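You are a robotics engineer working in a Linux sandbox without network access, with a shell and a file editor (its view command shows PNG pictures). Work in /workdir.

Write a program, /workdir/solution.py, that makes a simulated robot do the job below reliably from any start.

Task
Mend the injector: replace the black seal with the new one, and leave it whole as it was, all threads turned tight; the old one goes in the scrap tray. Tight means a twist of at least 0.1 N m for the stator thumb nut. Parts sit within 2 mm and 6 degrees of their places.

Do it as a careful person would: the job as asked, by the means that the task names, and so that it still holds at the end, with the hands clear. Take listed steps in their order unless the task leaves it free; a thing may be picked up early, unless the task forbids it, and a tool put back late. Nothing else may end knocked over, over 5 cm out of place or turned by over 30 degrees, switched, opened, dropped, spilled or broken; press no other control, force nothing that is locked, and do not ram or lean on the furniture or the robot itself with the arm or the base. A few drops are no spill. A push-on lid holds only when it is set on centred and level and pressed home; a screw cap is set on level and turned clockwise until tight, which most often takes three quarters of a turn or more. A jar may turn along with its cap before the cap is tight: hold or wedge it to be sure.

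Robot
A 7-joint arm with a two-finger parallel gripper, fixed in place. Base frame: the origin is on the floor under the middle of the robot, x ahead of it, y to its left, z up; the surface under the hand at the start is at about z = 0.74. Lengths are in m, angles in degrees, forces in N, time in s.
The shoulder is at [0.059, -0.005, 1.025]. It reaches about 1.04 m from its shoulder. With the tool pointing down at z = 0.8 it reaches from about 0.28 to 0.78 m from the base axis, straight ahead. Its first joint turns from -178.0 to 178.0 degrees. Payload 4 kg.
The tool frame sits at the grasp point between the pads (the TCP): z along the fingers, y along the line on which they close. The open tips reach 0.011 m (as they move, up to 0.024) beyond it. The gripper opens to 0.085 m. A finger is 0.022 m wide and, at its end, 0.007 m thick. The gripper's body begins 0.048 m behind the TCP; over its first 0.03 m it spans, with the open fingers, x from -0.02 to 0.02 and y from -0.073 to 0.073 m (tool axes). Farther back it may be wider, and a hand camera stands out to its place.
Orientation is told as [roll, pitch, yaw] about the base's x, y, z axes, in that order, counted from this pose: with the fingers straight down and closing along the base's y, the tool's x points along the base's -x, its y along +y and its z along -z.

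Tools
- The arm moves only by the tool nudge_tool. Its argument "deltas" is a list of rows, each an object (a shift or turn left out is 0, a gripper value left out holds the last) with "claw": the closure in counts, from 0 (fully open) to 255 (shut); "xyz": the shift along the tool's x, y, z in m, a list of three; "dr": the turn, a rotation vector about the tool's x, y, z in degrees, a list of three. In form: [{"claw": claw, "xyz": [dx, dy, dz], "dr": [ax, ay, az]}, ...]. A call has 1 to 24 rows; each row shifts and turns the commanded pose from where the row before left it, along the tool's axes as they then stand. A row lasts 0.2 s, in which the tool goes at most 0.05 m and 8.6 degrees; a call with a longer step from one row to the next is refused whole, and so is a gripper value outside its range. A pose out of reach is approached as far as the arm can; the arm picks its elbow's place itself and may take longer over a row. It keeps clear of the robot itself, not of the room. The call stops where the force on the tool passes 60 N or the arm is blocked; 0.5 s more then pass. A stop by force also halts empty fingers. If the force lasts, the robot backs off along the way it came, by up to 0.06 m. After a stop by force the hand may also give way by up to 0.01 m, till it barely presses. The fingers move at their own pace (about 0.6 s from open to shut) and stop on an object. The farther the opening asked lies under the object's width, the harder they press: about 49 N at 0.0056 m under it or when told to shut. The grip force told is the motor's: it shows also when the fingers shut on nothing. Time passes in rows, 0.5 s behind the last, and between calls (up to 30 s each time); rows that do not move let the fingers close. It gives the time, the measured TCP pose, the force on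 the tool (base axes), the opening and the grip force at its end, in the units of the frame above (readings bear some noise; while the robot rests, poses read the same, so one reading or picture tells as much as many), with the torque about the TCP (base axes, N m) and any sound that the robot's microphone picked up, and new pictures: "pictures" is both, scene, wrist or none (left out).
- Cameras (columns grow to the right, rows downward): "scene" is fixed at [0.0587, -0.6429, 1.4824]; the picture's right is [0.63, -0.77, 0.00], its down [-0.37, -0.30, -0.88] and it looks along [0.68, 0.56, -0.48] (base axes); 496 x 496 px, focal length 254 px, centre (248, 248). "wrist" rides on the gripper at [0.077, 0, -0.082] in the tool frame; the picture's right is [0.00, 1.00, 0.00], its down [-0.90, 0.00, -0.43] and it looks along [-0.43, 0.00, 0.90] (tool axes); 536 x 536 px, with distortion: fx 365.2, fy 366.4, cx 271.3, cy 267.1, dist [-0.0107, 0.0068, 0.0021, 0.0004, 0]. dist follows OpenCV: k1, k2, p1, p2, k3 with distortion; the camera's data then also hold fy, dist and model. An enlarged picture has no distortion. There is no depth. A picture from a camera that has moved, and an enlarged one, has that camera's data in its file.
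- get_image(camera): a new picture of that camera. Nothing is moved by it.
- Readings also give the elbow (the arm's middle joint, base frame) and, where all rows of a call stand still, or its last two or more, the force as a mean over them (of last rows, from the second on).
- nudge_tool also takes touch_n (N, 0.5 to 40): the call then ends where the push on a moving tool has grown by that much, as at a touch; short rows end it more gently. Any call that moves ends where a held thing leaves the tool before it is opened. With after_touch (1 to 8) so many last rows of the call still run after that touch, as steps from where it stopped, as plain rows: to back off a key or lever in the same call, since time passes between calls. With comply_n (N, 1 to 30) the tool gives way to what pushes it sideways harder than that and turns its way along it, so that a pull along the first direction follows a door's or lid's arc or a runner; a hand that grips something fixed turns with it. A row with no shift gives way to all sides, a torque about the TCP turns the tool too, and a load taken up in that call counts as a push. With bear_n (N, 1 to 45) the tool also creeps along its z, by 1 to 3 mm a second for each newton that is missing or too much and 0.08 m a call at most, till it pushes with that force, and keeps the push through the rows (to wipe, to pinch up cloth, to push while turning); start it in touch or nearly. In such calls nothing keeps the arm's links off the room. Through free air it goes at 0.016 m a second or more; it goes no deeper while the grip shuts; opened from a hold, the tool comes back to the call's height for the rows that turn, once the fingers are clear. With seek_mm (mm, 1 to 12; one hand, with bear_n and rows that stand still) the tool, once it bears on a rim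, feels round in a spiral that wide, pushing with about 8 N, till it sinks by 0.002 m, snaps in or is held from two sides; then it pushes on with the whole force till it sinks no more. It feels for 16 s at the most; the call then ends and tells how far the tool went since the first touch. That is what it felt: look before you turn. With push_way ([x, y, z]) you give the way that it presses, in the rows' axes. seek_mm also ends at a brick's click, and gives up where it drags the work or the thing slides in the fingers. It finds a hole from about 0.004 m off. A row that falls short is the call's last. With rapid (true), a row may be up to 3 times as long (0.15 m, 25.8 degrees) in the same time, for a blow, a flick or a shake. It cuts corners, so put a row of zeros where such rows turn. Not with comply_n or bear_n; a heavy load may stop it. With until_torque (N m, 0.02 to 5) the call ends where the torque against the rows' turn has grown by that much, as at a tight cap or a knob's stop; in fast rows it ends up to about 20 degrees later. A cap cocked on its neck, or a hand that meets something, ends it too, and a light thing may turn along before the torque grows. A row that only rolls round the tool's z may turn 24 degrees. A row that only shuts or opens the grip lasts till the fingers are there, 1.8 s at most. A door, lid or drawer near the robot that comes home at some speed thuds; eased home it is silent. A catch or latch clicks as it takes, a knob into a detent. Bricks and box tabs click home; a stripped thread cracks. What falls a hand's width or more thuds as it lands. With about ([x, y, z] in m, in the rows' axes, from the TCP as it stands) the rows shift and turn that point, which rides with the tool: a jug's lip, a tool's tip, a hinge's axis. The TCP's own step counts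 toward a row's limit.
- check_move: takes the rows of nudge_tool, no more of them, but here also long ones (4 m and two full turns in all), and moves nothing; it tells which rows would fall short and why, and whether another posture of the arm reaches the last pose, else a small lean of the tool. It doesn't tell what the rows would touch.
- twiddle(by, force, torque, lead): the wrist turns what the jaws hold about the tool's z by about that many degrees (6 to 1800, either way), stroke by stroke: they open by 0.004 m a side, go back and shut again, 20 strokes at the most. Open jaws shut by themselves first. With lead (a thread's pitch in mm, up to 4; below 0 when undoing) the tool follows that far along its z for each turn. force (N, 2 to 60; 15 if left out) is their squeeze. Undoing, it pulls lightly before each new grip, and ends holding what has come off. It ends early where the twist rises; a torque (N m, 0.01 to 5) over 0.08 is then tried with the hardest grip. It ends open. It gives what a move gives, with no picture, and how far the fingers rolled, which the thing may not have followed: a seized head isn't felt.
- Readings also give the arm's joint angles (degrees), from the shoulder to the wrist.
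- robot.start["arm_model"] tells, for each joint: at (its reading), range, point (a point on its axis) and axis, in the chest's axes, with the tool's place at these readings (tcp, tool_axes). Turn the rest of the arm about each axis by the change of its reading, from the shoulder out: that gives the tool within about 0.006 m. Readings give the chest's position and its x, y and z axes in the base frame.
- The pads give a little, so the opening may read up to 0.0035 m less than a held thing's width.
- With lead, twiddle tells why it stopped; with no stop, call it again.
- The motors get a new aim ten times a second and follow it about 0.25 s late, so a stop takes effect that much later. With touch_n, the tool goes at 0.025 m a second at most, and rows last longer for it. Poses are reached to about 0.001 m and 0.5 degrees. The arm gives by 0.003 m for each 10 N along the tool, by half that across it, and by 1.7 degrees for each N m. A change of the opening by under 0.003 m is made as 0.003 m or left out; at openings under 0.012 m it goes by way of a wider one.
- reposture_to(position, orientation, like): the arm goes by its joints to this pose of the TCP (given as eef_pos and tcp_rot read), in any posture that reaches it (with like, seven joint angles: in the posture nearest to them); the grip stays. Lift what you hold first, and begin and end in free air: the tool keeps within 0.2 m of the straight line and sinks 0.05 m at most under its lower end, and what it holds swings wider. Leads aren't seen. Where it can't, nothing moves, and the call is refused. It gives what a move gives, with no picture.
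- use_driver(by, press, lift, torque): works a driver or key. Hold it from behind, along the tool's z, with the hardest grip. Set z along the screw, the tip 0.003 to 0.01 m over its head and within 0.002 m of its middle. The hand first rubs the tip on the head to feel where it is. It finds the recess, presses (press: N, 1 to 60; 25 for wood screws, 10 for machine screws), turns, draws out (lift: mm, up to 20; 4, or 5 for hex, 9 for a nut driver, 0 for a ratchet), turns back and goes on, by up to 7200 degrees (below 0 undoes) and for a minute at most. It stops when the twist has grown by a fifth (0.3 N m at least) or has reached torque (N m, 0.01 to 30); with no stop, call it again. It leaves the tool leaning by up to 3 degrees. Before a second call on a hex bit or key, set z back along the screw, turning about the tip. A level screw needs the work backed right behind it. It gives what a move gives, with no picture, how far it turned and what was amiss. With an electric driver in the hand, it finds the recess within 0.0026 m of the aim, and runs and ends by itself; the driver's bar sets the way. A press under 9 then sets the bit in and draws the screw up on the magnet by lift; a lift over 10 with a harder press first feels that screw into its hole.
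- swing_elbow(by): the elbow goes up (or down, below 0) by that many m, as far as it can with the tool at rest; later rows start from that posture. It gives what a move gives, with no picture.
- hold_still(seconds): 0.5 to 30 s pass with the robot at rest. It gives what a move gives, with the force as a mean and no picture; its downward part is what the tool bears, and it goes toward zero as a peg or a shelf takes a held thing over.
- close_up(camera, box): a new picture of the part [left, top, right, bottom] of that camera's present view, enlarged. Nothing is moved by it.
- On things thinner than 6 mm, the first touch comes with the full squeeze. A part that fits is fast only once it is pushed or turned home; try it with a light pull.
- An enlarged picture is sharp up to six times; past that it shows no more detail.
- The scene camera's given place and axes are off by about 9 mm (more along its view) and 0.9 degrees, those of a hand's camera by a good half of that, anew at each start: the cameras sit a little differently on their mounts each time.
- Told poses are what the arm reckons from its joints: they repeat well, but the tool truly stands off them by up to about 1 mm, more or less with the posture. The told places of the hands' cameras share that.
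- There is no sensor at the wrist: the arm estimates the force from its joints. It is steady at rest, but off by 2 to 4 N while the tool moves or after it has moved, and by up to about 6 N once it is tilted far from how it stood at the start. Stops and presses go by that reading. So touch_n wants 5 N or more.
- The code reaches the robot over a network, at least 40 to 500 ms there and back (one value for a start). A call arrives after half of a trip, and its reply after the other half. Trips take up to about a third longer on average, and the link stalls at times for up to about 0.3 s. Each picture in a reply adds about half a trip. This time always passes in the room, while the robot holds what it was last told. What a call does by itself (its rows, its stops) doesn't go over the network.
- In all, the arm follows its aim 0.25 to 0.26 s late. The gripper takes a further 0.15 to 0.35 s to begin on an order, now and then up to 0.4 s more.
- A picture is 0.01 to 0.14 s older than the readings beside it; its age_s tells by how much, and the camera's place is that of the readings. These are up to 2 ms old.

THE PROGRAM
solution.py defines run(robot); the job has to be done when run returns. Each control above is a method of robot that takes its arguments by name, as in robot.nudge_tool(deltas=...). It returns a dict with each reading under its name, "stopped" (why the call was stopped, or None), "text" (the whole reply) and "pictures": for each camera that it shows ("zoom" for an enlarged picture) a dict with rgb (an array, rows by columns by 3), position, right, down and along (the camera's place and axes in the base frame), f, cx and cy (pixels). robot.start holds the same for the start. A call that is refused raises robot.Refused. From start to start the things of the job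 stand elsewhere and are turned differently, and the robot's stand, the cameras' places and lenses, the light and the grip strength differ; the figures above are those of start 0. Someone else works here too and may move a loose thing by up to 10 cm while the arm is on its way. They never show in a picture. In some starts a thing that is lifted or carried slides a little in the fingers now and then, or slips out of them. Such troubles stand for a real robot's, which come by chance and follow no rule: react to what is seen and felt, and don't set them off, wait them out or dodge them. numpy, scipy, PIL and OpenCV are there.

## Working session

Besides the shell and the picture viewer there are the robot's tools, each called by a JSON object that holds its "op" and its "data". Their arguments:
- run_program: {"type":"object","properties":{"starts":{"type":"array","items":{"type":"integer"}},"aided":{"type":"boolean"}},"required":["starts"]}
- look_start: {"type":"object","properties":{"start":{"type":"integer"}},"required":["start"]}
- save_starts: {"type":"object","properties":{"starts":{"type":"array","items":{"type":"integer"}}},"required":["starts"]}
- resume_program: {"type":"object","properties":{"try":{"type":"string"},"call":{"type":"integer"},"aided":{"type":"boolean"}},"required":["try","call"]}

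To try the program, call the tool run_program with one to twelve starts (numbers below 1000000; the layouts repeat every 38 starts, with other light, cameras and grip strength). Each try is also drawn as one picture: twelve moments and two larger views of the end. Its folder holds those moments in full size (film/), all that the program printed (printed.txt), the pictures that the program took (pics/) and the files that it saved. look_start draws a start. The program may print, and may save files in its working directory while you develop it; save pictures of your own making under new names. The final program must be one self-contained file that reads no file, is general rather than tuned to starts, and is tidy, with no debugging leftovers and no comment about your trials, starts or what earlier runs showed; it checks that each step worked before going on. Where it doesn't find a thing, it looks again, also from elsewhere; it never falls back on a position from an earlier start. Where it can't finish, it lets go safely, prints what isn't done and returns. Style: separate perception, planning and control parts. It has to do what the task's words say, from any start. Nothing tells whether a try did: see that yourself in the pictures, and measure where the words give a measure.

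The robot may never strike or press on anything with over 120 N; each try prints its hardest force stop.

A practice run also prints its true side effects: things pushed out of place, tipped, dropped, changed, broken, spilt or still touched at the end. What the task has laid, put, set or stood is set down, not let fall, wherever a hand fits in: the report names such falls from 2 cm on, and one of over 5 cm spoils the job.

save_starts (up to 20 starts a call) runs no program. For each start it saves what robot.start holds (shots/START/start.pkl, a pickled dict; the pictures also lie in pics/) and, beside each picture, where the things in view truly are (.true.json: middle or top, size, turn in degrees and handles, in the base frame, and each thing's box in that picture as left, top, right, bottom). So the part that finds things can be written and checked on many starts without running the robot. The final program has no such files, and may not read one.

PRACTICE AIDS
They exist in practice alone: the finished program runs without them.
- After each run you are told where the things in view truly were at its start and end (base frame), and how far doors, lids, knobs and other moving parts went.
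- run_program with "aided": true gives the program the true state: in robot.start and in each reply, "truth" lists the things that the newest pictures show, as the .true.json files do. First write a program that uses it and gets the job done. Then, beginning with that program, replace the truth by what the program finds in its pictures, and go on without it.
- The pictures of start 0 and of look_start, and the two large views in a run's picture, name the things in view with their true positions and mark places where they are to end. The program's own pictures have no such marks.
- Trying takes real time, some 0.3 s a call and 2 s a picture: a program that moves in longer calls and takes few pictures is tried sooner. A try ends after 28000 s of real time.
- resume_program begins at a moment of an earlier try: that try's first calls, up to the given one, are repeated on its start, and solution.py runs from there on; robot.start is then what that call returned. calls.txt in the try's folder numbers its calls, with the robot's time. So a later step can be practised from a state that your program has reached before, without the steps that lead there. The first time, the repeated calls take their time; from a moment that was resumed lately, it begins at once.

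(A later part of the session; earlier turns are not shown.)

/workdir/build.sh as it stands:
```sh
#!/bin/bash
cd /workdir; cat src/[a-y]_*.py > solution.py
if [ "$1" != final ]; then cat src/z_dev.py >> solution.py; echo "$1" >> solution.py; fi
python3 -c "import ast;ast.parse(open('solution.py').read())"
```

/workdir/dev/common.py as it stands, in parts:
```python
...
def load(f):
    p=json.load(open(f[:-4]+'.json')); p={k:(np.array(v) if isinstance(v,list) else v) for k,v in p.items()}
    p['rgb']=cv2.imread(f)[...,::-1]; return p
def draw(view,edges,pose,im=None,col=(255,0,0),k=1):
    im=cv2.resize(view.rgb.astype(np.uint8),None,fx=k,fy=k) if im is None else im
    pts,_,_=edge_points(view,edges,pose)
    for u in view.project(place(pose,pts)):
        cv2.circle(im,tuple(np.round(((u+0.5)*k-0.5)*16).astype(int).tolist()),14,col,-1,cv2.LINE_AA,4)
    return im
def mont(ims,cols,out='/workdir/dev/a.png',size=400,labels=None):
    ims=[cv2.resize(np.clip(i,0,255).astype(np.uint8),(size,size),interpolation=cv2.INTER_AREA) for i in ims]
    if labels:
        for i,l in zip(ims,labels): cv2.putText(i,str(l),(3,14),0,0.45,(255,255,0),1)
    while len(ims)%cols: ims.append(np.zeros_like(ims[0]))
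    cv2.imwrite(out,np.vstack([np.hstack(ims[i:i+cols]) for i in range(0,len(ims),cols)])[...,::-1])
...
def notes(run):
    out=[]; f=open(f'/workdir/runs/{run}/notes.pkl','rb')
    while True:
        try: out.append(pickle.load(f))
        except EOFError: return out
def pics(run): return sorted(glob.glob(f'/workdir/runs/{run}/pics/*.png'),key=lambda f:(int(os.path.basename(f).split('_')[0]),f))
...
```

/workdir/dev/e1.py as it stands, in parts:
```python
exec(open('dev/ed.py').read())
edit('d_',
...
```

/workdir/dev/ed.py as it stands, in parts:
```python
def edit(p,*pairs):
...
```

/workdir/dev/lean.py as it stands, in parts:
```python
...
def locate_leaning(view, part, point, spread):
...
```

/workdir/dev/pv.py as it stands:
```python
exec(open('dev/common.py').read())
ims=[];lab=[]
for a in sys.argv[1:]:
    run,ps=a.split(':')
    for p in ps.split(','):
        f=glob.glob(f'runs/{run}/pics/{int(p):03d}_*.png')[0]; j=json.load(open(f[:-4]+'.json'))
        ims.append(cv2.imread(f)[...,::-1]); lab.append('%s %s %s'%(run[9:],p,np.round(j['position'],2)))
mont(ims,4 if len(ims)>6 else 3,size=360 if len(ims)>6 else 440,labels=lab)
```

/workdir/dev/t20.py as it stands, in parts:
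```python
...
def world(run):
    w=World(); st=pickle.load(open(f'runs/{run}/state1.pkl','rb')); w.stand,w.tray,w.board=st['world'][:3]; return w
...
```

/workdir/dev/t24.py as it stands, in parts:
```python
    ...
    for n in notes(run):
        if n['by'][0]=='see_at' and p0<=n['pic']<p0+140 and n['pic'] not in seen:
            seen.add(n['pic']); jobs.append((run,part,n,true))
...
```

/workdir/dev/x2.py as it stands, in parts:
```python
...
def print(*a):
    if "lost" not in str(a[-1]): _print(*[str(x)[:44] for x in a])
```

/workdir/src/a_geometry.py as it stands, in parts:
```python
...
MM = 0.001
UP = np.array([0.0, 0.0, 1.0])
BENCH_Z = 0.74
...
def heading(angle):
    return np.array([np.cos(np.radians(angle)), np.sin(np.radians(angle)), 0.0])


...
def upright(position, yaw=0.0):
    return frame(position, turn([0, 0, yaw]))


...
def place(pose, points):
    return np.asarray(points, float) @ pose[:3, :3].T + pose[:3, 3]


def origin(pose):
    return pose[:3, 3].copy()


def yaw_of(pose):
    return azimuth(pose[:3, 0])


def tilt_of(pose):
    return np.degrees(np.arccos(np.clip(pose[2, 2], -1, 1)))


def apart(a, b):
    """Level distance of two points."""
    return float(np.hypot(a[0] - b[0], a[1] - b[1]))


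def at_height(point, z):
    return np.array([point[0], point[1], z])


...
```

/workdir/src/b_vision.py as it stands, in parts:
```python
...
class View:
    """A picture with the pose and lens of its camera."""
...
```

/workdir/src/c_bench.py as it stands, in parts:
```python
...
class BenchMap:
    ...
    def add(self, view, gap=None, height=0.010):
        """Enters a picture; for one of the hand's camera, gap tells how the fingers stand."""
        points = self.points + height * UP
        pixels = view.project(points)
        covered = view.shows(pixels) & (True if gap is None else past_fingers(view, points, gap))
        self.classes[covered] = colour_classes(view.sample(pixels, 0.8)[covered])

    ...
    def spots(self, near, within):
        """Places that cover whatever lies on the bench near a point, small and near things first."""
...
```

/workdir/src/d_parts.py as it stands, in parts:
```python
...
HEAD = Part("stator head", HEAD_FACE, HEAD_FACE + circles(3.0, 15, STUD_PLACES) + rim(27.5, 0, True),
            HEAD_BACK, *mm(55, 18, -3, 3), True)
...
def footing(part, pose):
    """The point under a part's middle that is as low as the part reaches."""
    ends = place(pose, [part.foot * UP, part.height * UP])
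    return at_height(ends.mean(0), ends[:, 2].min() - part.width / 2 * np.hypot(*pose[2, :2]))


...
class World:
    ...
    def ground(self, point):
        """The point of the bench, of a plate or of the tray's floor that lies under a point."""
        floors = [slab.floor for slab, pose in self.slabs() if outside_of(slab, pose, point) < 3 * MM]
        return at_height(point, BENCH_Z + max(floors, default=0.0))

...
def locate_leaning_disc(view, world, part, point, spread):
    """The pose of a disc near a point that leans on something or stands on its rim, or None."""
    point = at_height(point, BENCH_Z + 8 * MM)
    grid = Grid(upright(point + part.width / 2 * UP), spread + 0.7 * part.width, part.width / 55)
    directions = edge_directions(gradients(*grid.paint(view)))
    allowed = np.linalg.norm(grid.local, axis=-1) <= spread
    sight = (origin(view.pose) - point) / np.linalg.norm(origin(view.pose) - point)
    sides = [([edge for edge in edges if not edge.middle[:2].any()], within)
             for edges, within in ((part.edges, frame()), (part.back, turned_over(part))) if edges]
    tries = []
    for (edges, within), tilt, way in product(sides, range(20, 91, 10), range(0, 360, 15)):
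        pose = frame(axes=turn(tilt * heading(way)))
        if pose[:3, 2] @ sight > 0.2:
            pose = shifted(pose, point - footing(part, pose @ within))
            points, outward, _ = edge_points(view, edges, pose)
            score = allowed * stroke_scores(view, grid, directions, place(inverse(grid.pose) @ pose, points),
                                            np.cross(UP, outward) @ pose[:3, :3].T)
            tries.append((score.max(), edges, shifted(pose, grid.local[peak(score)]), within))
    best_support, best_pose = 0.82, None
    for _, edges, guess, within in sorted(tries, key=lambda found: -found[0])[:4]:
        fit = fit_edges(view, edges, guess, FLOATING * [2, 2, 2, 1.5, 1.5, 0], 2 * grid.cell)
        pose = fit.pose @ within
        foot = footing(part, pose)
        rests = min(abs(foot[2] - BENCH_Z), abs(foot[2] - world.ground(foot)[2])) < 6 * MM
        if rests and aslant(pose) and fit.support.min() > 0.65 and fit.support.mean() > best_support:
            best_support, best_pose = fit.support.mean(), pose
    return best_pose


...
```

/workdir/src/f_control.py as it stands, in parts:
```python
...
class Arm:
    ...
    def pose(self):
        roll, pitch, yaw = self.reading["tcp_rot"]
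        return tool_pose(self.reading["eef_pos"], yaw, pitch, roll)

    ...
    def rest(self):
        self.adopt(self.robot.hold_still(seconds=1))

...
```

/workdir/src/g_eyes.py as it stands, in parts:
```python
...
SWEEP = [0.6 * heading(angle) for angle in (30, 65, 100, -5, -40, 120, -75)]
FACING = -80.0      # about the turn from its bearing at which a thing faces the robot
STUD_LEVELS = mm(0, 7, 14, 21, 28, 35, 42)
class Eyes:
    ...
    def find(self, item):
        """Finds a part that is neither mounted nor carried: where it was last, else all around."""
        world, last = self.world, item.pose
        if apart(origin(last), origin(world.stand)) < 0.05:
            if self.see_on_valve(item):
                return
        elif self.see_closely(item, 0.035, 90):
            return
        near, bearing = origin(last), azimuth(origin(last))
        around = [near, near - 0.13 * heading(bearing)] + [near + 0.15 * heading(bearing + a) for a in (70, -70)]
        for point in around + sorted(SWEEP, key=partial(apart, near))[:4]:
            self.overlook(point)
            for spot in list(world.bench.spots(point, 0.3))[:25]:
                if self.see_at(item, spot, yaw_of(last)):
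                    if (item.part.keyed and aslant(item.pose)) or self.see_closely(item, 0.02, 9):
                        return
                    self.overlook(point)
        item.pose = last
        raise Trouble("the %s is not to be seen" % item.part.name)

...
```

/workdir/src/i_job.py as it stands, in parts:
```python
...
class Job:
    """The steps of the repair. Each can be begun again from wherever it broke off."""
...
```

```bash
cd /workdir && python3 dev/pv.py 030_start500:22,23,49,76,99,122 030_start505:105,106,109; grep -n "" runs/030_start500/log.txt | sed -n '20,60p' | cut -c1-200
```

```text
20:c52 p11 t150 r333 === step 2 take off the thumb nut
21:c55 p12 t153 r339       locate_stand see_valve ok 0.85 [1.   1.   1.   1.   0.97 0.92 0.95 1.  ] d [-0.28  0.18  0.  ] yaw 0.1 tilt 0.0
22:c55 p12 t153 r339    see_valve  [518.72 266.23 803.37] -61.7
23:c77 p12 t251 r554    draw_up thumb nut True held [ 0.46 -0.67 25.83] lean 0.1
24:c79 p13 t252 r557       see_held carry_up ok 0.61 [1.   0.4  0.99] d [0.42 0.07 0.68] yaw 0.0 tilt 1.0
25:c79 p13 t252 r557    see_held thumb nut True held [ 0.04 -0.59 25.16] lean 0.9
26:c79 p13 t252 r557    unscrew thumb nut  held [ 0.04 -0.59 25.16] lean 0.9 undone 2320.0
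27:c81 p14 t257 r569    ground_is True
28:c84 p15 t262 r580       see_held set_down ok 0.49 [0.97 0.28 1.  ] d [-0.32 -0.06  0.07] yaw -0.0 tilt 0.1
29:c84 p15 t262 r580    see_held thumb nut True held [ 0.36 -0.66 25.09] lean 1.0
30:c90 p15 t271 r592    set_down thumb nut  [588.82 120.92 740.  ] tilt 0 az -0
31:c90 p15 t271 r592 === step 3 take off the stator head
32:c93 p16 t275 r599       locate_stand see_valve ok 0.86 [1.   1.   1.   1.   1.   0.96 0.98 1.  ] d [ 1.32 -0.16  0.  ] yaw 0.1 tilt 0.0
33:c93 p16 t275 r599    see_valve  [519.19 265.   803.37] -61.63
34:c102 p16 t287 r614    draw_up stator head True held [ 0.03 -0.04 22.33] lean 0.1
35:c104 p17 t288 r618       see_held carry_up ok 0.72 [0.71 0.54 0.32 0.25 0.8  0.88 0.93 0.61 0.96] d [-0.23  0.25 -0.06] yaw -0.7 tilt 0.1
36:c104 p17 t288 r618    see_held stator head True held [ 0.28 -0.28 22.39] lean 0.0
37:c104 p17 t288 r618    lift_off stator head  held [ 0.28 -0.28 22.39] lean 0.0
38:c110 p19 t294 r629 DROP stator head r 18 [(array([ -58.6 , -110.63,  -35.37]), 90)]
39:c110 p19 t294 r629 PRINT Trouble: dropped stator head
40:c113 p19 t298 r632    recover 
41:c113 p19 t298 r632 === step 3 take off the stator head
42:c115 p20 t298 r635       sits see_on_valve NONE 0.15 [0.18 0.21 0.18 0.   0.09 0.09] d [-3.13  0.55  0.12] yaw 5.1 tilt 2.3
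43:c115 p20 t298 r635    sits stator head False
44:c116 p21 t298 r640       see_on_valve find NONE 0.24 [0.39 0.31 0.26 0.68 0.01 0.13 0.   0.14 0.  ] d [-0.5   5.18  0.07] yaw 45.8 tilt 1.7
45:c120 p23 t307 r653       see_at find NONE 0.18 [0.15 0.19 0.22 0.01 0.  ] d [-2.27  9.35 -0.02] yaw -85.8 tilt 0.0
46:c120 p23 t307 r653       see_at find NONE 0.11 [0.   0.18 0.   0.29 0.02 0.02 0.38 0.04 0.  ] d [-4.91  0.72 -0.07] yaw -75.7 tilt 0.0
47:c121 p24 t307 r659       see_at find NONE 0.38 [0.86 0.27 0.12 0.24 0.08] d [ 7.06  0.84 22.29] yaw -90.2 tilt 0.0
48:c121 p24 t307 r661       see_at find NONE 0.25 [0.36 0.32 0.   0.22 0.17 0.13 0.54 0.05 0.06] d [ 0.44 30.94 -0.08] yaw 23.1 tilt 0.0
49:c122 p25 t307 r668       see_at find NONE 0.19 [0.   0.04 0.71 0.   0.  ] d [ 5.12  0.39 -0.13] yaw 48.9 tilt 0.0
50:c122 p25 t307 r668       see_at find NONE 0.18 [0.41 0.25 0.25 0.01 0.07 0.   0.   0.09 0.  ] d [ 0.75 -4.94 -0.05] yaw 7.0 tilt 0.0
51:c123 p26 t307 r675       see_at find NONE 0.37 [0.71 0.26 0.1  0.27 0.05] d [-1.42 32.19 22.34] yaw -90.2 tilt 0.0
52:c123 p26 t307 r678       see_at find NONE 0.19 [0.   0.   0.   0.   0.07 0.22 0.96 0.29 0.17] d [ 4.78 34.58 22.32] yaw -71.8 tilt 0.0
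53:c124 p27 t307 r686       see_at find NONE 0.3 [0.11 0.86 0.   0.15 0.15] d [35.31 17.32 22.35] yaw 50.2 tilt 0.0
54:c124 p27 t307 r689       see_at find NONE 0.18 [0.19 0.41 0.36 0.25 0.1  0.06 0.14 0.   0.38] d [39.92 -4.62 22.33] yaw -63.0 tilt 0.0
55:c125 p28 t307 r696       see_at find NONE 0.38 [0.82 0.18 0.12 0.24 0.13] d [-37.67 -12.16  22.43] yaw -83.9 tilt 0.0
56:c125 p28 t307 r699       see_at find NONE 0.24 [0.   0.32 0.34 0.39 0.2  0.18 0.   0.   0.22] d [-34.81  12.42  -0.1 ] yaw -72.7 tilt 0.0
57:c126 p29 t307 r705       see_at find NONE 0.37 [0.23 0.23 0.5  0.21 0.13] d [ -2.25 -26.64  22.12] yaw -2.1 tilt 0.0
58:c126 p29 t307 r708       see_at find NONE 0.26 [0.32 0.36 0.   0.22 0.16 0.13 0.49 0.11 0.06] d [ -5.59 -18.35   0.05] yaw 23.1 tilt 0.0
59:c127 p30 t307 r717       see_at find NONE 0.29 [0.01 0.86 0.21 0.15 0.08] d [28.2  -7.48 -0.07] yaw 0.1 tilt 0.0
60:c127 p30 t307 r720       see_at find NONE 0.18 [0.   0.   0.1  0.55 0.15 0.09 0.   0.71 0.16] d [28.19 -8.2   0.06] yaw 1.5 tilt 0.0Traceback (most recent call last):
  File "/workdir/dev/pv.py", line 6, in <module>
    f=glob.glob(f'runs/{run}/pics/{int(p):03d}_*.png')[0]; j=json.load(open(f[:-4]+'.json'))
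      ~~~~~~~~~~~~~~~~~~~~~~~~~~~~~~~~~~~~~~~~~~~~~~~~^^^
IndexError: list index out of range
```

View /workdir/dev/a.png

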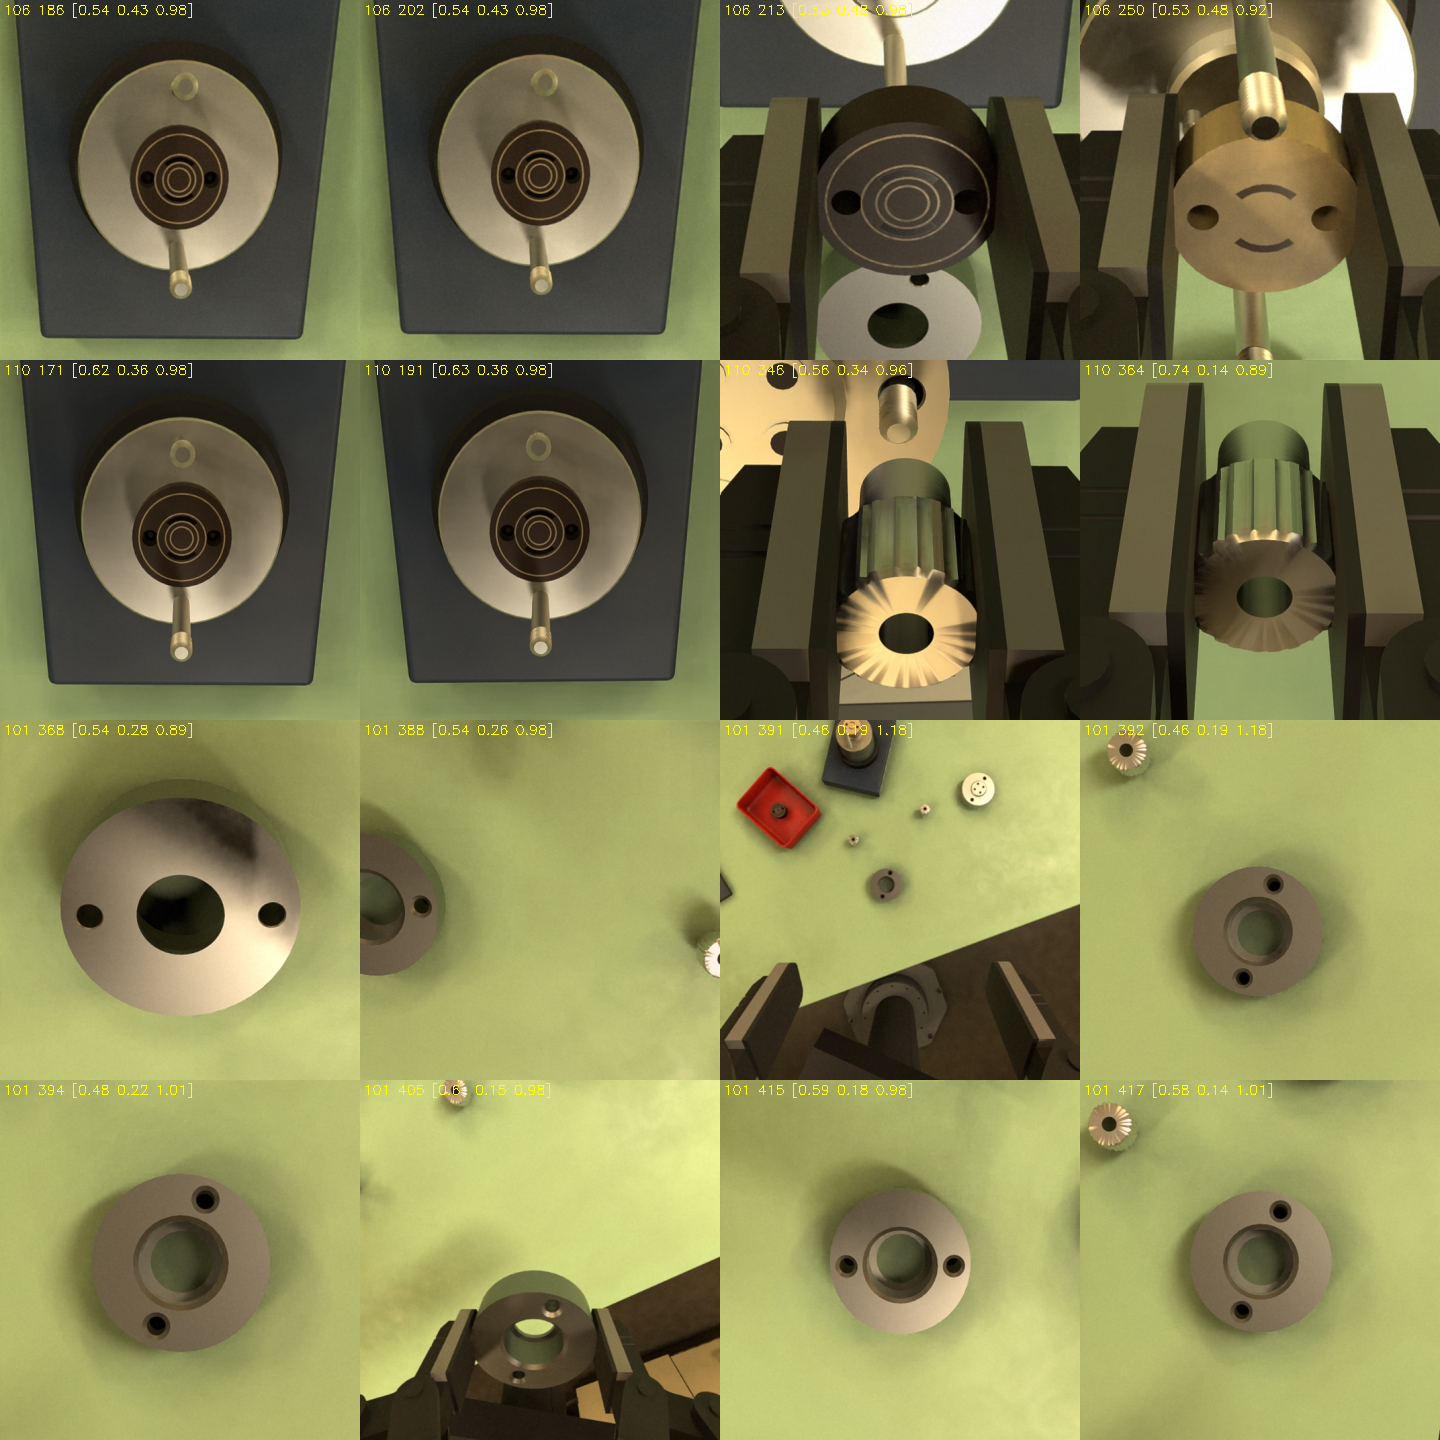

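```bash
cd /workdir && cat > dev/pi.py <<'E'
exec(open('dev/common.py').read())
ims=[];lab=[]
for a in sys.argv[1:]:
    run,ps=a.split(':'); P=pics(run)
    for p in ps.split(','):
        f=P[int(p)]; j=json.load(open(f[:-4]+'.json'))
        ims.append(cv2.imread(f)[...,::-1]); lab.append('%s %s %s'%(run[9:],p,np.round(j['position'],2)))
mont(ims,4 if len(ims)>6 else 3,size=330 if len(ims)>6 else 440,labels=lab)
E
python3 dev/pi.py 030_start500:22,23,48,49,75,76,99,122 030_start505:105,106,109,139
```

```text
(no output)
```

View /workdir/dev/a.png

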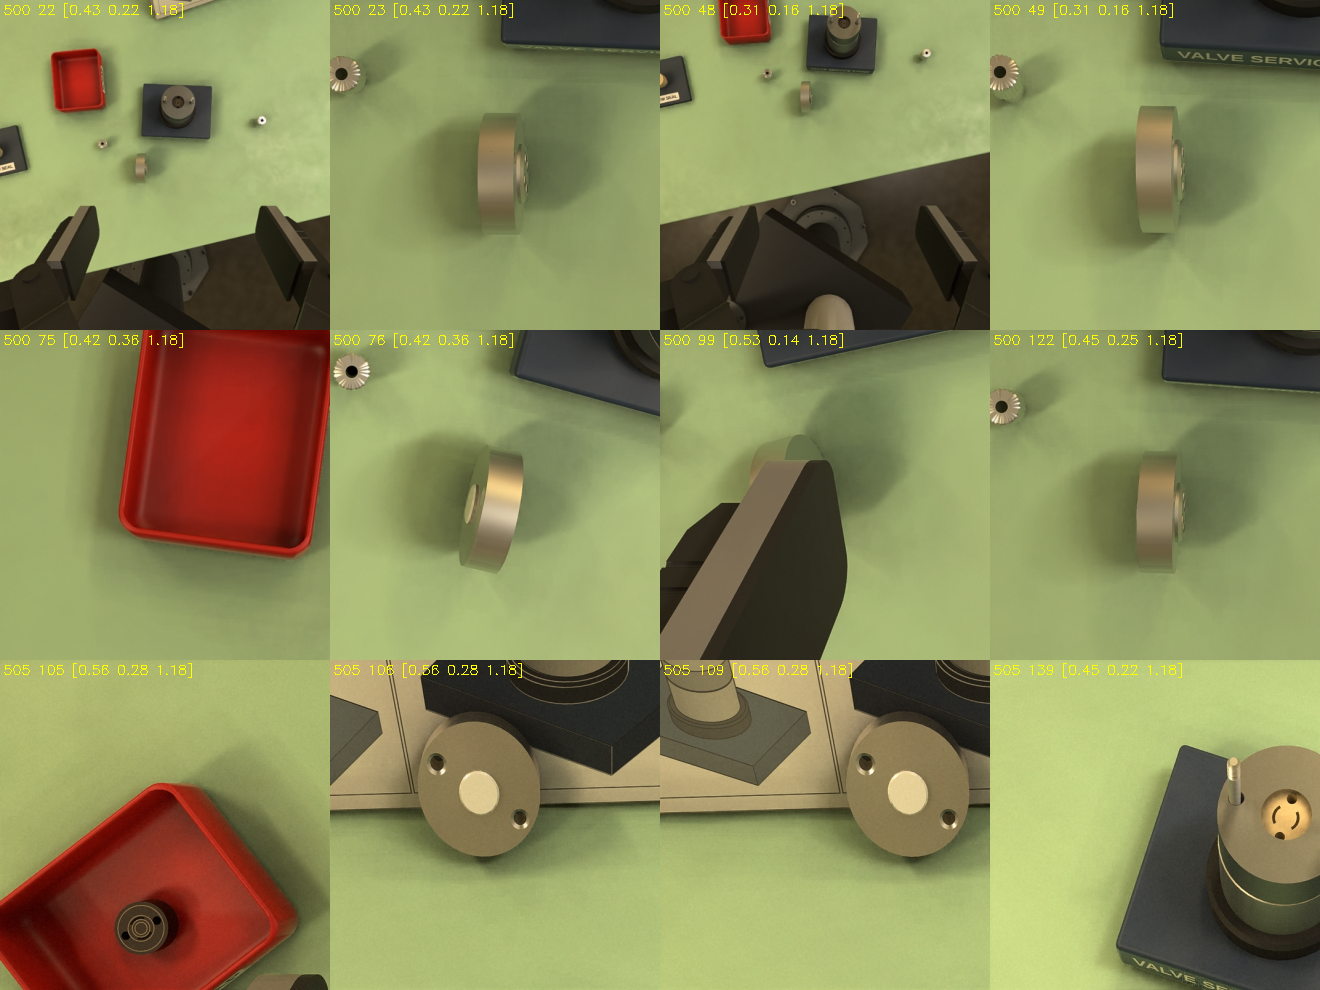

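```bash
cd /workdir && cp dev/lean.pkl dev/lean2.pkl && sed -i "s/^CASES=.*/CASES=[('027_start101',RING,153),('027_start108',OLD_SEAL,166),('027_start508',RING,399),('027_start9',HEAD,369),('027_start526',OLD_SEAL,317)]/; s/p0<=n\['pic'\]<p0+140/p0<=n['pic']<p0+75/" dev/t24.py && time python3 dev/t24.py
```

```text
333
101 32 N 0.77 [1.   0.94 1.  ] tilt 49/49 foot 21 vis 0.77 [0.2 0.7 0.1]
101 59 N 0.80 [1.   0.93 1.  ] tilt 49/49 foot 21 vis 0.87 [ 0.5 -0.   0.1]
101 64 N 0.84 [1.   0.94 1.  ] tilt 49/49 foot 22 vis 0.87 [-0.4  0.3  0.5]
101 78 - 0.35 [1. 1. 0.] tilt 74/49 foot 6 vis 0.02 [-230.  -209.3  -13.5]
101 83 N 0.79 [1.   0.81 0.95] tilt 49/49 foot 21 vis 0.53 [-0.4 -0.7 -0.3]
101 95 N 0.78 [0.51 0.38 0.78] tilt 159/49 foot 16 vis 0.79 [ 35.2  39.3 -14.3]
101 96 N 0.59 [0.41 0.15 0.56] tilt 48/49 foot 19 vis 0.51 [-2.5  0.7 -2.3]
108 31 - 0.68 [0.76 0.79] tilt 12/90 foot 20 vis 0.99 [ 126.2 -106.7   13.9]
108 35 - 0.76 [0.77 0.6 ] tilt 12/90 foot 19 vis 0.99 [ 126.5 -106.5   13.4]
108 38 - 0.74 [0.74 1.  ] tilt 11/90 foot 19 vis 0.99 [ 127.9 -107.1   12.6]
108 48 N 0.71 [0.71 1.  ] tilt 90/90 foot 1 vis 0.42 [2.2 1.  0.7]
108 52 - 0.76 [0.51 0.86] tilt 44/90 foot 12 vis 0.97 [-162.3  -65.2   10.7]
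108 55 - 0.83 [0.39 1.  ] tilt 15/90 foot 12 vis 0.94 [-164.9  -64.1    6.4]
108 68 - 0.47 [0.46 0.75] tilt 16/90 foot 10 vis 0.93 [131.1 -91.6   4.8]
108 70 - 0.74 [0.56 0.75] tilt 29/90 foot 19 vis 0.99 [-161.4  -71.8   15.9]
108 76 N 0.53 [0.29 0.44] tilt 50/90 foot 6 vis 0.95 [  7.9 -21.9   5.2]
108 97 - 0.99 [1. 1.] tilt 1/90 foot 8 vis 0.95 [-10.9 -63.5  -0.6]
108 98 - 0.99 [1. 1.] tilt 1/90 foot 8 vis 0.95 [-10.9 -63.5  -0.6]
108 99 N 0.62 [0.76 0.89] tilt 89/90 foot 7 vis 0.30 [-1.2 -0.8  6.8]
508 73 N 0.79 [0.55 0.46 0.76] tilt 168/33 foot 19 vis 0.91 [-8.6 65.  11.9]
508 80 N 0.74 [1.   0.94 0.93] tilt 33/33 foot -1 vis 0.61 [ 1.6 -1.1 -0.6]
508 107 N 0.67 [1.   0.86 0.75] tilt 33/33 foot 0 vis 0.41 [ 1.1 -1.2  0.8]
508 110 - 0.28 [1. 1. 0.] tilt 68/33 foot 6 vis 0.02 [-349.3   17.6   12.8]
508 127 N 0.65 [1.   0.96 0.9 ] tilt 33/33 foot -1 vis 0.57 [ 1.  -0.7 -0.4]
9 79 N 0.73 [0.98 1.   0.73] tilt 26/26 foot -3 vis 0.86 [-1.5 -0.3 -0.1]
9 81 N 0.71 [1.   1.   0.82] tilt 26/26 foot -3 vis 0.86 [-1.6 -0.3 -0.3]
9 84 N 0.71 [0.98 1.   0.79] tilt 26/26 foot -3 vis 0.86 [-1.8 -0.4 -0.4]
9 106 - 0.60 [0.98 1.   0.84] tilt 26/26 foot -4 vis 0.80 [-2.3  0.2 -1.4]
9 108 N 0.80 [0.97 1.   0.82] tilt 26/26 foot -4 vis 0.80 [-2.2  0.2 -1.5]
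9 125 N 0.56 [0.63 0.84 0.77] tilt 26/26 foot -2 vis 0.69 [-2.1 -1.2  0.3]
9 129 N 0.57 [0.63 0.85 0.8 ] tilt 26/26 foot -2 vis 0.69 [-0.6 -0.7  0.5]
9 147 N 0.91 [0.98 1.   0.9 ] tilt 26/26 foot -2 vis 0.97 [-2.2 -0.3  0.5]
526 53 N 0.61 [0.47 0.71] tilt 62/90 foot 7 vis 0.30 [-13.4 -27.5 -60. ]
526 56 N 0.55 [0.33 0.49] tilt 71/90 foot 7 vis 0.22 [  6.3 -25.6 -59.2]
526 57 N 0.65 [0.46 0.68] tilt 81/90 foot 12 vis 0.42 [  6.7  22.7 -55.5]
526 59 - 0.66 [0.37 0.97] tilt 68/90 foot 8 vis 0.21 [-14.2 -28.4 -58.2]
526 60 - 0.66 [0.37 0.84] tilt 68/90 foot 9 vis 0.20 [-16.1 -27.9 -58. ]
526 75 - 0.76 [0.54 1.  ] tilt 72/90 foot 9 vis 0.81 [-293.9   49.4  -57.7]
526 82 N 0.55 [0.47 0.3 ] tilt 52/90 foot 8 vis 0.42 [ 10.5 -17.  -59.7]
526 86 N 0.62 [0.29 0.52] tilt 19/90 foot 6 vis 0.97 [ 13.6  37.2 -65.7]
526 107 - 0.88 [0.69 1.  ] tilt 30/90 foot 13 vis 0.99 [  6.2 144.  -57.1]
526 111 - 0.99 [0.99 1.  ] tilt 0/90 foot 17 vis 0.92 [-294.5   49.5  -58.2]
526 113 - 0.89 [0.67 0.67] tilt 20/90 foot 17 vis 0.99 [  5.7 144.3 -54.8]
526 115 - 0.62 [0.42 0.88] tilt 64/90 foot 7 vis 0.25 [-32.6   4.3 -60.2]
526 118 - 0.99 [1. 1.] tilt 0/90 foot 17 vis 0.92 [-294.4   49.5  -58.1]
526 119 - 0.96 [0.61 1.  ] tilt 11/90 foot 20 vis 0.98 [-292.3   48.7  -52.8]
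526 121 N 0.60 [0.49 0.74] tilt 60/90 foot 16 vis 0.30 [-34.9  -1.3 -51. ]
526 122 - 0.97 [0.59 1.  ] tilt 9/90 foot 19 vis 0.97 [-292.9   49.   -54.7]
526 123 N 0.67 [0.45 0.79] tilt 62/90 foot 8 vis 0.29 [-32.4   4.2 -58.8]
2.359917632810346
real	3m23.963s
user	6m40.688s
sys	0m1.858s
```

```bash
cd /workdir && cat dev/ed.py && cat > /tmp/e.py <<'E'
exec(open('dev/ed.py').read())
edit('d_', ("    best_support, best_pose = 0.82, None\n", "    best_support, best_pose = 1 - 0.09 * len(sides[0][0]), None\n"),
 ("fit.support.min() > 0.65 and", "fit.support.min() > 0.6 and"))
edit('g_', ("        around = [near, near - 0.13 * heading(bearing)] + [near + 0.15 * heading(bearing + a) for a in (70, -70)]\n",
"        around = [near + distance * heading(bearing + way) for distance, way in SEARCH_STEPS]\n"),
("for spot in list(world.bench.spots(point, 0.3))[:25]:", "for spot in list(world.bench.spots(point, 0.33))[:25]:"),
("FACING = -80.0 ", "SEARCH_STEPS = [(0, 0), (0.13, 180), (0.15, 70), (0.15, -70), (0.25, 120), (0.25, -120)]    # distance and way\nFACING = -80.0 "))
E
python3 /tmp/e.py; cat dev/x2.py; grep -n "SEARCH_STEPS" src/*
```

```text
def edit(p,*pairs):
    p='/workdir/src/'+[f for f in __import__('os').listdir('/workdir/src') if f.startswith(p)][0]
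    s=open(p).read()
    for a,b in pairs:
        if isinstance(a,tuple):
            i=s.index(a[0]); j=s.index(a[1],i) if a[1] else len(s); s=s[:i]+b+s[j:]
        else:
            assert s.count(a)==1,(p,a,s.count(a)); s=s.replace(a,b)
    open(p,'w').write(s)
ATTEMPTS = 5
RNG = []
def _inject(name):
    inner = getattr(Hands, name)
    def call(self, item, *a):
        if not RNG: RNG.append(np.random.default_rng(int(abs(self.arm.robot.start["pictures"]["scene"]["position"][0]) * 1e6) + SEED))
        key = ("dropped", item.part.name, name == "insert")
        if key not in LAST and item.part.keyed:
            LAST[key] = 1
            r, az, go = RNG[0].uniform(0.01, 0.09), RNG[0].uniform(0, 360), RNG[0].uniform() < CHANCE
            if go:
                arm = self.arm
                yaw = tool_angles(self.fitting_pose(item))[2] + RNG[0].uniform(-25, 25)
                arm.travel(within_reach(tool_pose(at_height(origin(self.world.stand) + r * heading(az), safe_height(self.world)), yaw)), safe_height(self.world))
                arm.grip(item.part.width + 0.012); arm.grip(0.0)
                things = arm.robot.get_image(camera="scene")["truth"]; arm.rest(); things = things + arm.robot.get_image(camera="wrist")["truth"]
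                t = [t for t in things if t["name"] == item.part.name][-1:]
                log("DROP", item.part.name, "r %.0f" % (r / MM), [(place(inverse(self.world.stand), x["centre"]) / MM, x["tilt"]) for x in t])
                raise Slipped("dropped " + item.part.name)
        return inner(self, item, *a)
    setattr(Hands, name, call)
for _n in ("park", "lay_in_tray", "insert"): _inject(_n)
_find = Eyes.find
def _once(self, item):
    if LAST.get("lost"): raise Trouble("lost")
    try: return _find(self, item)
    except Trouble as t:
        if "not to be seen" in str(t): LAST["lost"] = 1
        raise
Eyes.find = _once
_print = print
def print(*a):
    if "lost" not in str(a[-1]): _print(*[str(x)[:44] for x in a])
src/g_eyes.py:8:SEARCH_STEPS = [(0, 0), (0.13, 180), (0.15, 70), (0.15, -70), (0.25, 120), (0.25, -120)]    # distance and way
src/g_eyes.py:180:        around = [near + distance * heading(bearing + way) for distance, way in SEARCH_STEPS]
```

```bash
cd /workdir && cat > dev/x3.py <<'E'
_run = Job.run
def _lost_head(self):
    self.arm.rest()
    head = self.world.head
    head.mounted, head.held = False, None
    head.pose = upright(self.world.ground(origin(self.world.stand)), yaw_of(self.world.stand))
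    _run(self)
Job.run = _lost_head
E
./build.sh "$(cat dev/x3.py; echo "RESUME, LIMIT, ATTEMPTS = ('030_start500', 3), 4, 3")"; sed -n 108,116p runs/030_start500/calls.txt | cut -c1-150; ls runs/030_start500
```

```text
108 292.0 s get_image
109 293.7 s hold_still
110 293.8 s get_image
111 295.5 s hold_still
112 296.7 s nudge_tool
113 297.5 s nudge_tool
114 298.5 s nudge_tool
115 298.6 s close_up
116 299.0 s close_up
calls.txt
film
film.png
log.txt
notes.pkl
pics
printed.txt
solution.py
state0.pkl
state1.pkl
state2.pkl
state3.pkl
trace.jsonl
```

{"op": "resume_program", "data": {"try": "030_start500", "call": 113, "aided": true}}

```text
start 500: the program ran to its end; ended at 2593 s after 642 calls; force stops 0; side effects: none; picture: runs/031_start500/film.png
truly, at the start (base frame, m): valve stand middle [0.518, 0.266, 0.791], turned -61.0 degrees; new seal middle [0.272, 0.52, 0.759], turned -45.0 degrees; stator ring middle [0.518, 0.266, 0.811], turned -61.0 degrees; stator head middle [0.518, 0.266, 0.827], turned -61.0 degrees; scrap top [0.47, 0.454, 0.744], turned 37.0 degrees
truly, at the end (base frame, m): valve stand middle [0.519, 0.265, 0.791], turned -61.0 degrees; new seal middle [0.272, 0.52, 0.759], turned -45.0 degrees; stator ring middle [0.519, 0.266, 0.811], turned -60.0 degrees; stator head middle [0.394, 0.264, 0.768], turned 32.0 degrees; scrap top [0.47, 0.454, 0.744], turned 37.0 degrees
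Trouble: the stator head is not to be seen
Trouble: the stator head is not to be seen
Trouble: the stator head is not to be seen
Not done: take off the stator head
```

```bash
cd /workdir; sed -i "s/^CASES=.*/CASES=[('031_start500',HEAD,1)]/; s/p0<=n\['pic'\]<p0+75/p0<=n['pic']<p0+200/" dev/t24.py && cat > dev/t26.py <<'E'
exec(open('dev/common.py').read())
run='031_start500'; T=np.array([0.394,0.264,0.768])
P=pics(run); print(len(P), P[:3])
seen=set()
for n in notes(run):
    if n['by'][0]=='see_at' and apart(origin(n['guess']),T)<0.05 and n['pic'] not in seen and n['pic']<260:
        seen.add(n['pic']); d=origin(n['cam'])-T; print(n['pic'],origin(n['cam']),(d/np.linalg.norm(d))@heading(-58),origin(n['guess']))
E
python3 dev/t26.py
```

```text
595 ['/workdir/runs/031_start500/pics/148_zoom.png', '/workdir/runs/031_start500/pics/149_zoom.png', '/workdir/runs/031_start500/pics/153_wrist.png']
5 [0.438 0.224 1.184] 0.13590899573898577 [0.391 0.273 0.74 ]
31 [0.322 0.162 1.184] 0.10998360631238491 [0.397 0.272 0.74 ]
61 [0.431 0.356 1.183] -0.1366675397293925 [0.391 0.262 0.74 ]
84 [0.54  0.143 1.185] 0.39283756696380234 [0.391 0.261 0.74 ]
110 [0.256 0.326 1.184] -0.2841651052499224 [0.403 0.256 0.74 ]
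131 [0.413 0.017 1.185] 0.4530242896677664 [0.388 0.293 0.74 ]
141 [0.441 0.253 1.184] 0.0812933943930216 [0.393 0.269 0.74 ]
181 [0.219 0.461 1.182] -0.5285539772753868 [0.389 0.268 0.74 ]
203 [0.438 0.223 1.186] 0.13809566778591698 [0.391 0.273 0.74 ]
229 [0.322 0.162 1.186] 0.11104276602489296 [0.395 0.271 0.74 ]
259 [0.431 0.355 1.185] -0.1341549216940317 [0.391 0.261 0.74 ]
```

```bash
cd /workdir && cat > dev/t27.py <<'E'
exec(open('dev/common.py').read()); exec(open('dev/lean.py').read())
run='031_start500'; T=np.array([0.394,0.264,0.768])
P=pics(run); seen=set(); ims=[]; lab=[]
for n in notes(run):
    if n['by'][0]=='see_at' and n['pic'] in (84,110,131,181,61,5) and n['pic'] not in seen:
        seen.add(n['pic']); vw=View(load(P[n['pic']-2])); assert np.linalg.norm(origin(vw.pose)-origin(n['cam']))<0.03; vw.pose=n['cam']
        out=locate_leaning(vw,HEAD,at_height(origin(n['guess']),BENCH_Z+0.008),0.04)
        for s,fit,edges,inner in out:
            Q=fit.pose@inner; print(n['pic'],'%.2f'%s,fit.support,tilt_of(Q).round(),((place(Q,7.5*MM*UP)-T)/MM).round(1),(footing(HEAD,Q)[2]-BENCH_Z)/MM)
        s,fit,edges,inner=max(out,key=lambda o:o[1].support.mean())
        ims.append(draw(vw,edges,fit.pose)); lab.append(n['pic'])
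mont(ims,3,size=440,labels=lab)
E
python3 dev/t27.py
```

```text
5 0.54 [0.231 0.06  0.033] 157.0 [-4.3  9.1 -0.8] 6.956948675527874
5 0.53 [0.251 0.07  0.034] 151.0 [-4.6  9.9  0.4] 5.712357857663775
5 0.53 [0.216 0.041 0.057] 141.0 [-4.6  9.3  7.3] 9.713139350483567
5 0.53 [0.264 0.056 0.049] 147.0 [-5.2  9.6  0.3] 4.650015244913597
61 0.49 [0.189 0.118 0.012] 32.0 [-4.5  5.6  4.2] 8.781791771480973
61 0.48 [0.273 0.121 0.025] 34.0 [-4.5  6.8  5.3] 9.122503179342045
61 0.47 [0.255 0.131 0.011] 43.0 [-4.4  7.3  8.3] 9.874735169728254
61 0.47 [0.231 0.099 0.019] 23.0 [-4.4  4.6  0.6] 8.025666150328291
84 0.60 [0.065 0.162 0.185] 69.0 [-18.8  26.1  12. ] 10.56765157414119
84 0.58 [0.126 0.268 0.   ] 111.0 [-21.3  29.5   6.6] 5.132981079420951
84 0.48 [0.    0.125 0.415] 98.0 [-20.1  24.8  10.4] 9.70826965989302
84 0.47 [0.153 0.109 0.345] 81.0 [-16.   21.1  17.3] 16.40927618835719
110 0.53 [0.129 0.182 0.003] 153.0 [-22.1  18.1   3.3] 9.295347407713205
110 0.51 [0.072 0.169 0.002] 156.0 [-21.3  17.3  -4.6] 2.7129084091809252
110 0.51 [0.146 0.198 0.004] 150.0 [-21.7  17.6   1.1] 6.340696114377264
110 0.51 [0.074 0.192 0.005] 157.0 [-22.1  17.9  -1.7] 6.079414005513151
131 0.51 [0.226 0.211 0.258] 90.0 [2.  2.  3.4] 3.926473832916111
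131 0.45 [0.269 0.845 0.844] 90.0 [1.8 3.1 3.7] 4.07410026809929
131 0.40 [0.091 0.071 0.119] 18.0 [-9.4 10.8 -9. ] 0.5019504439781608
131 0.40 [0.195 0.129 0.164] 22.0 [-1.6  6.6  3.9] 11.75668801588514
181 0.51 [0.226 0.35  0.004] 87.0 [9.9 7.7 7. ] 7.0620598869904905
181 0.49 [0.24  0.101 0.226] 120.0 [  4.7 -25.2  11.1] 10.011384073956963
181 0.49 [0.235 0.241 0.222] 119.0 [-4.9 -2.2 14.7] 13.606719512757381
181 0.48 [0.196 0.31  0.006] 93.0 [ 3.9 13.1 21.4] 21.421622589933854
```

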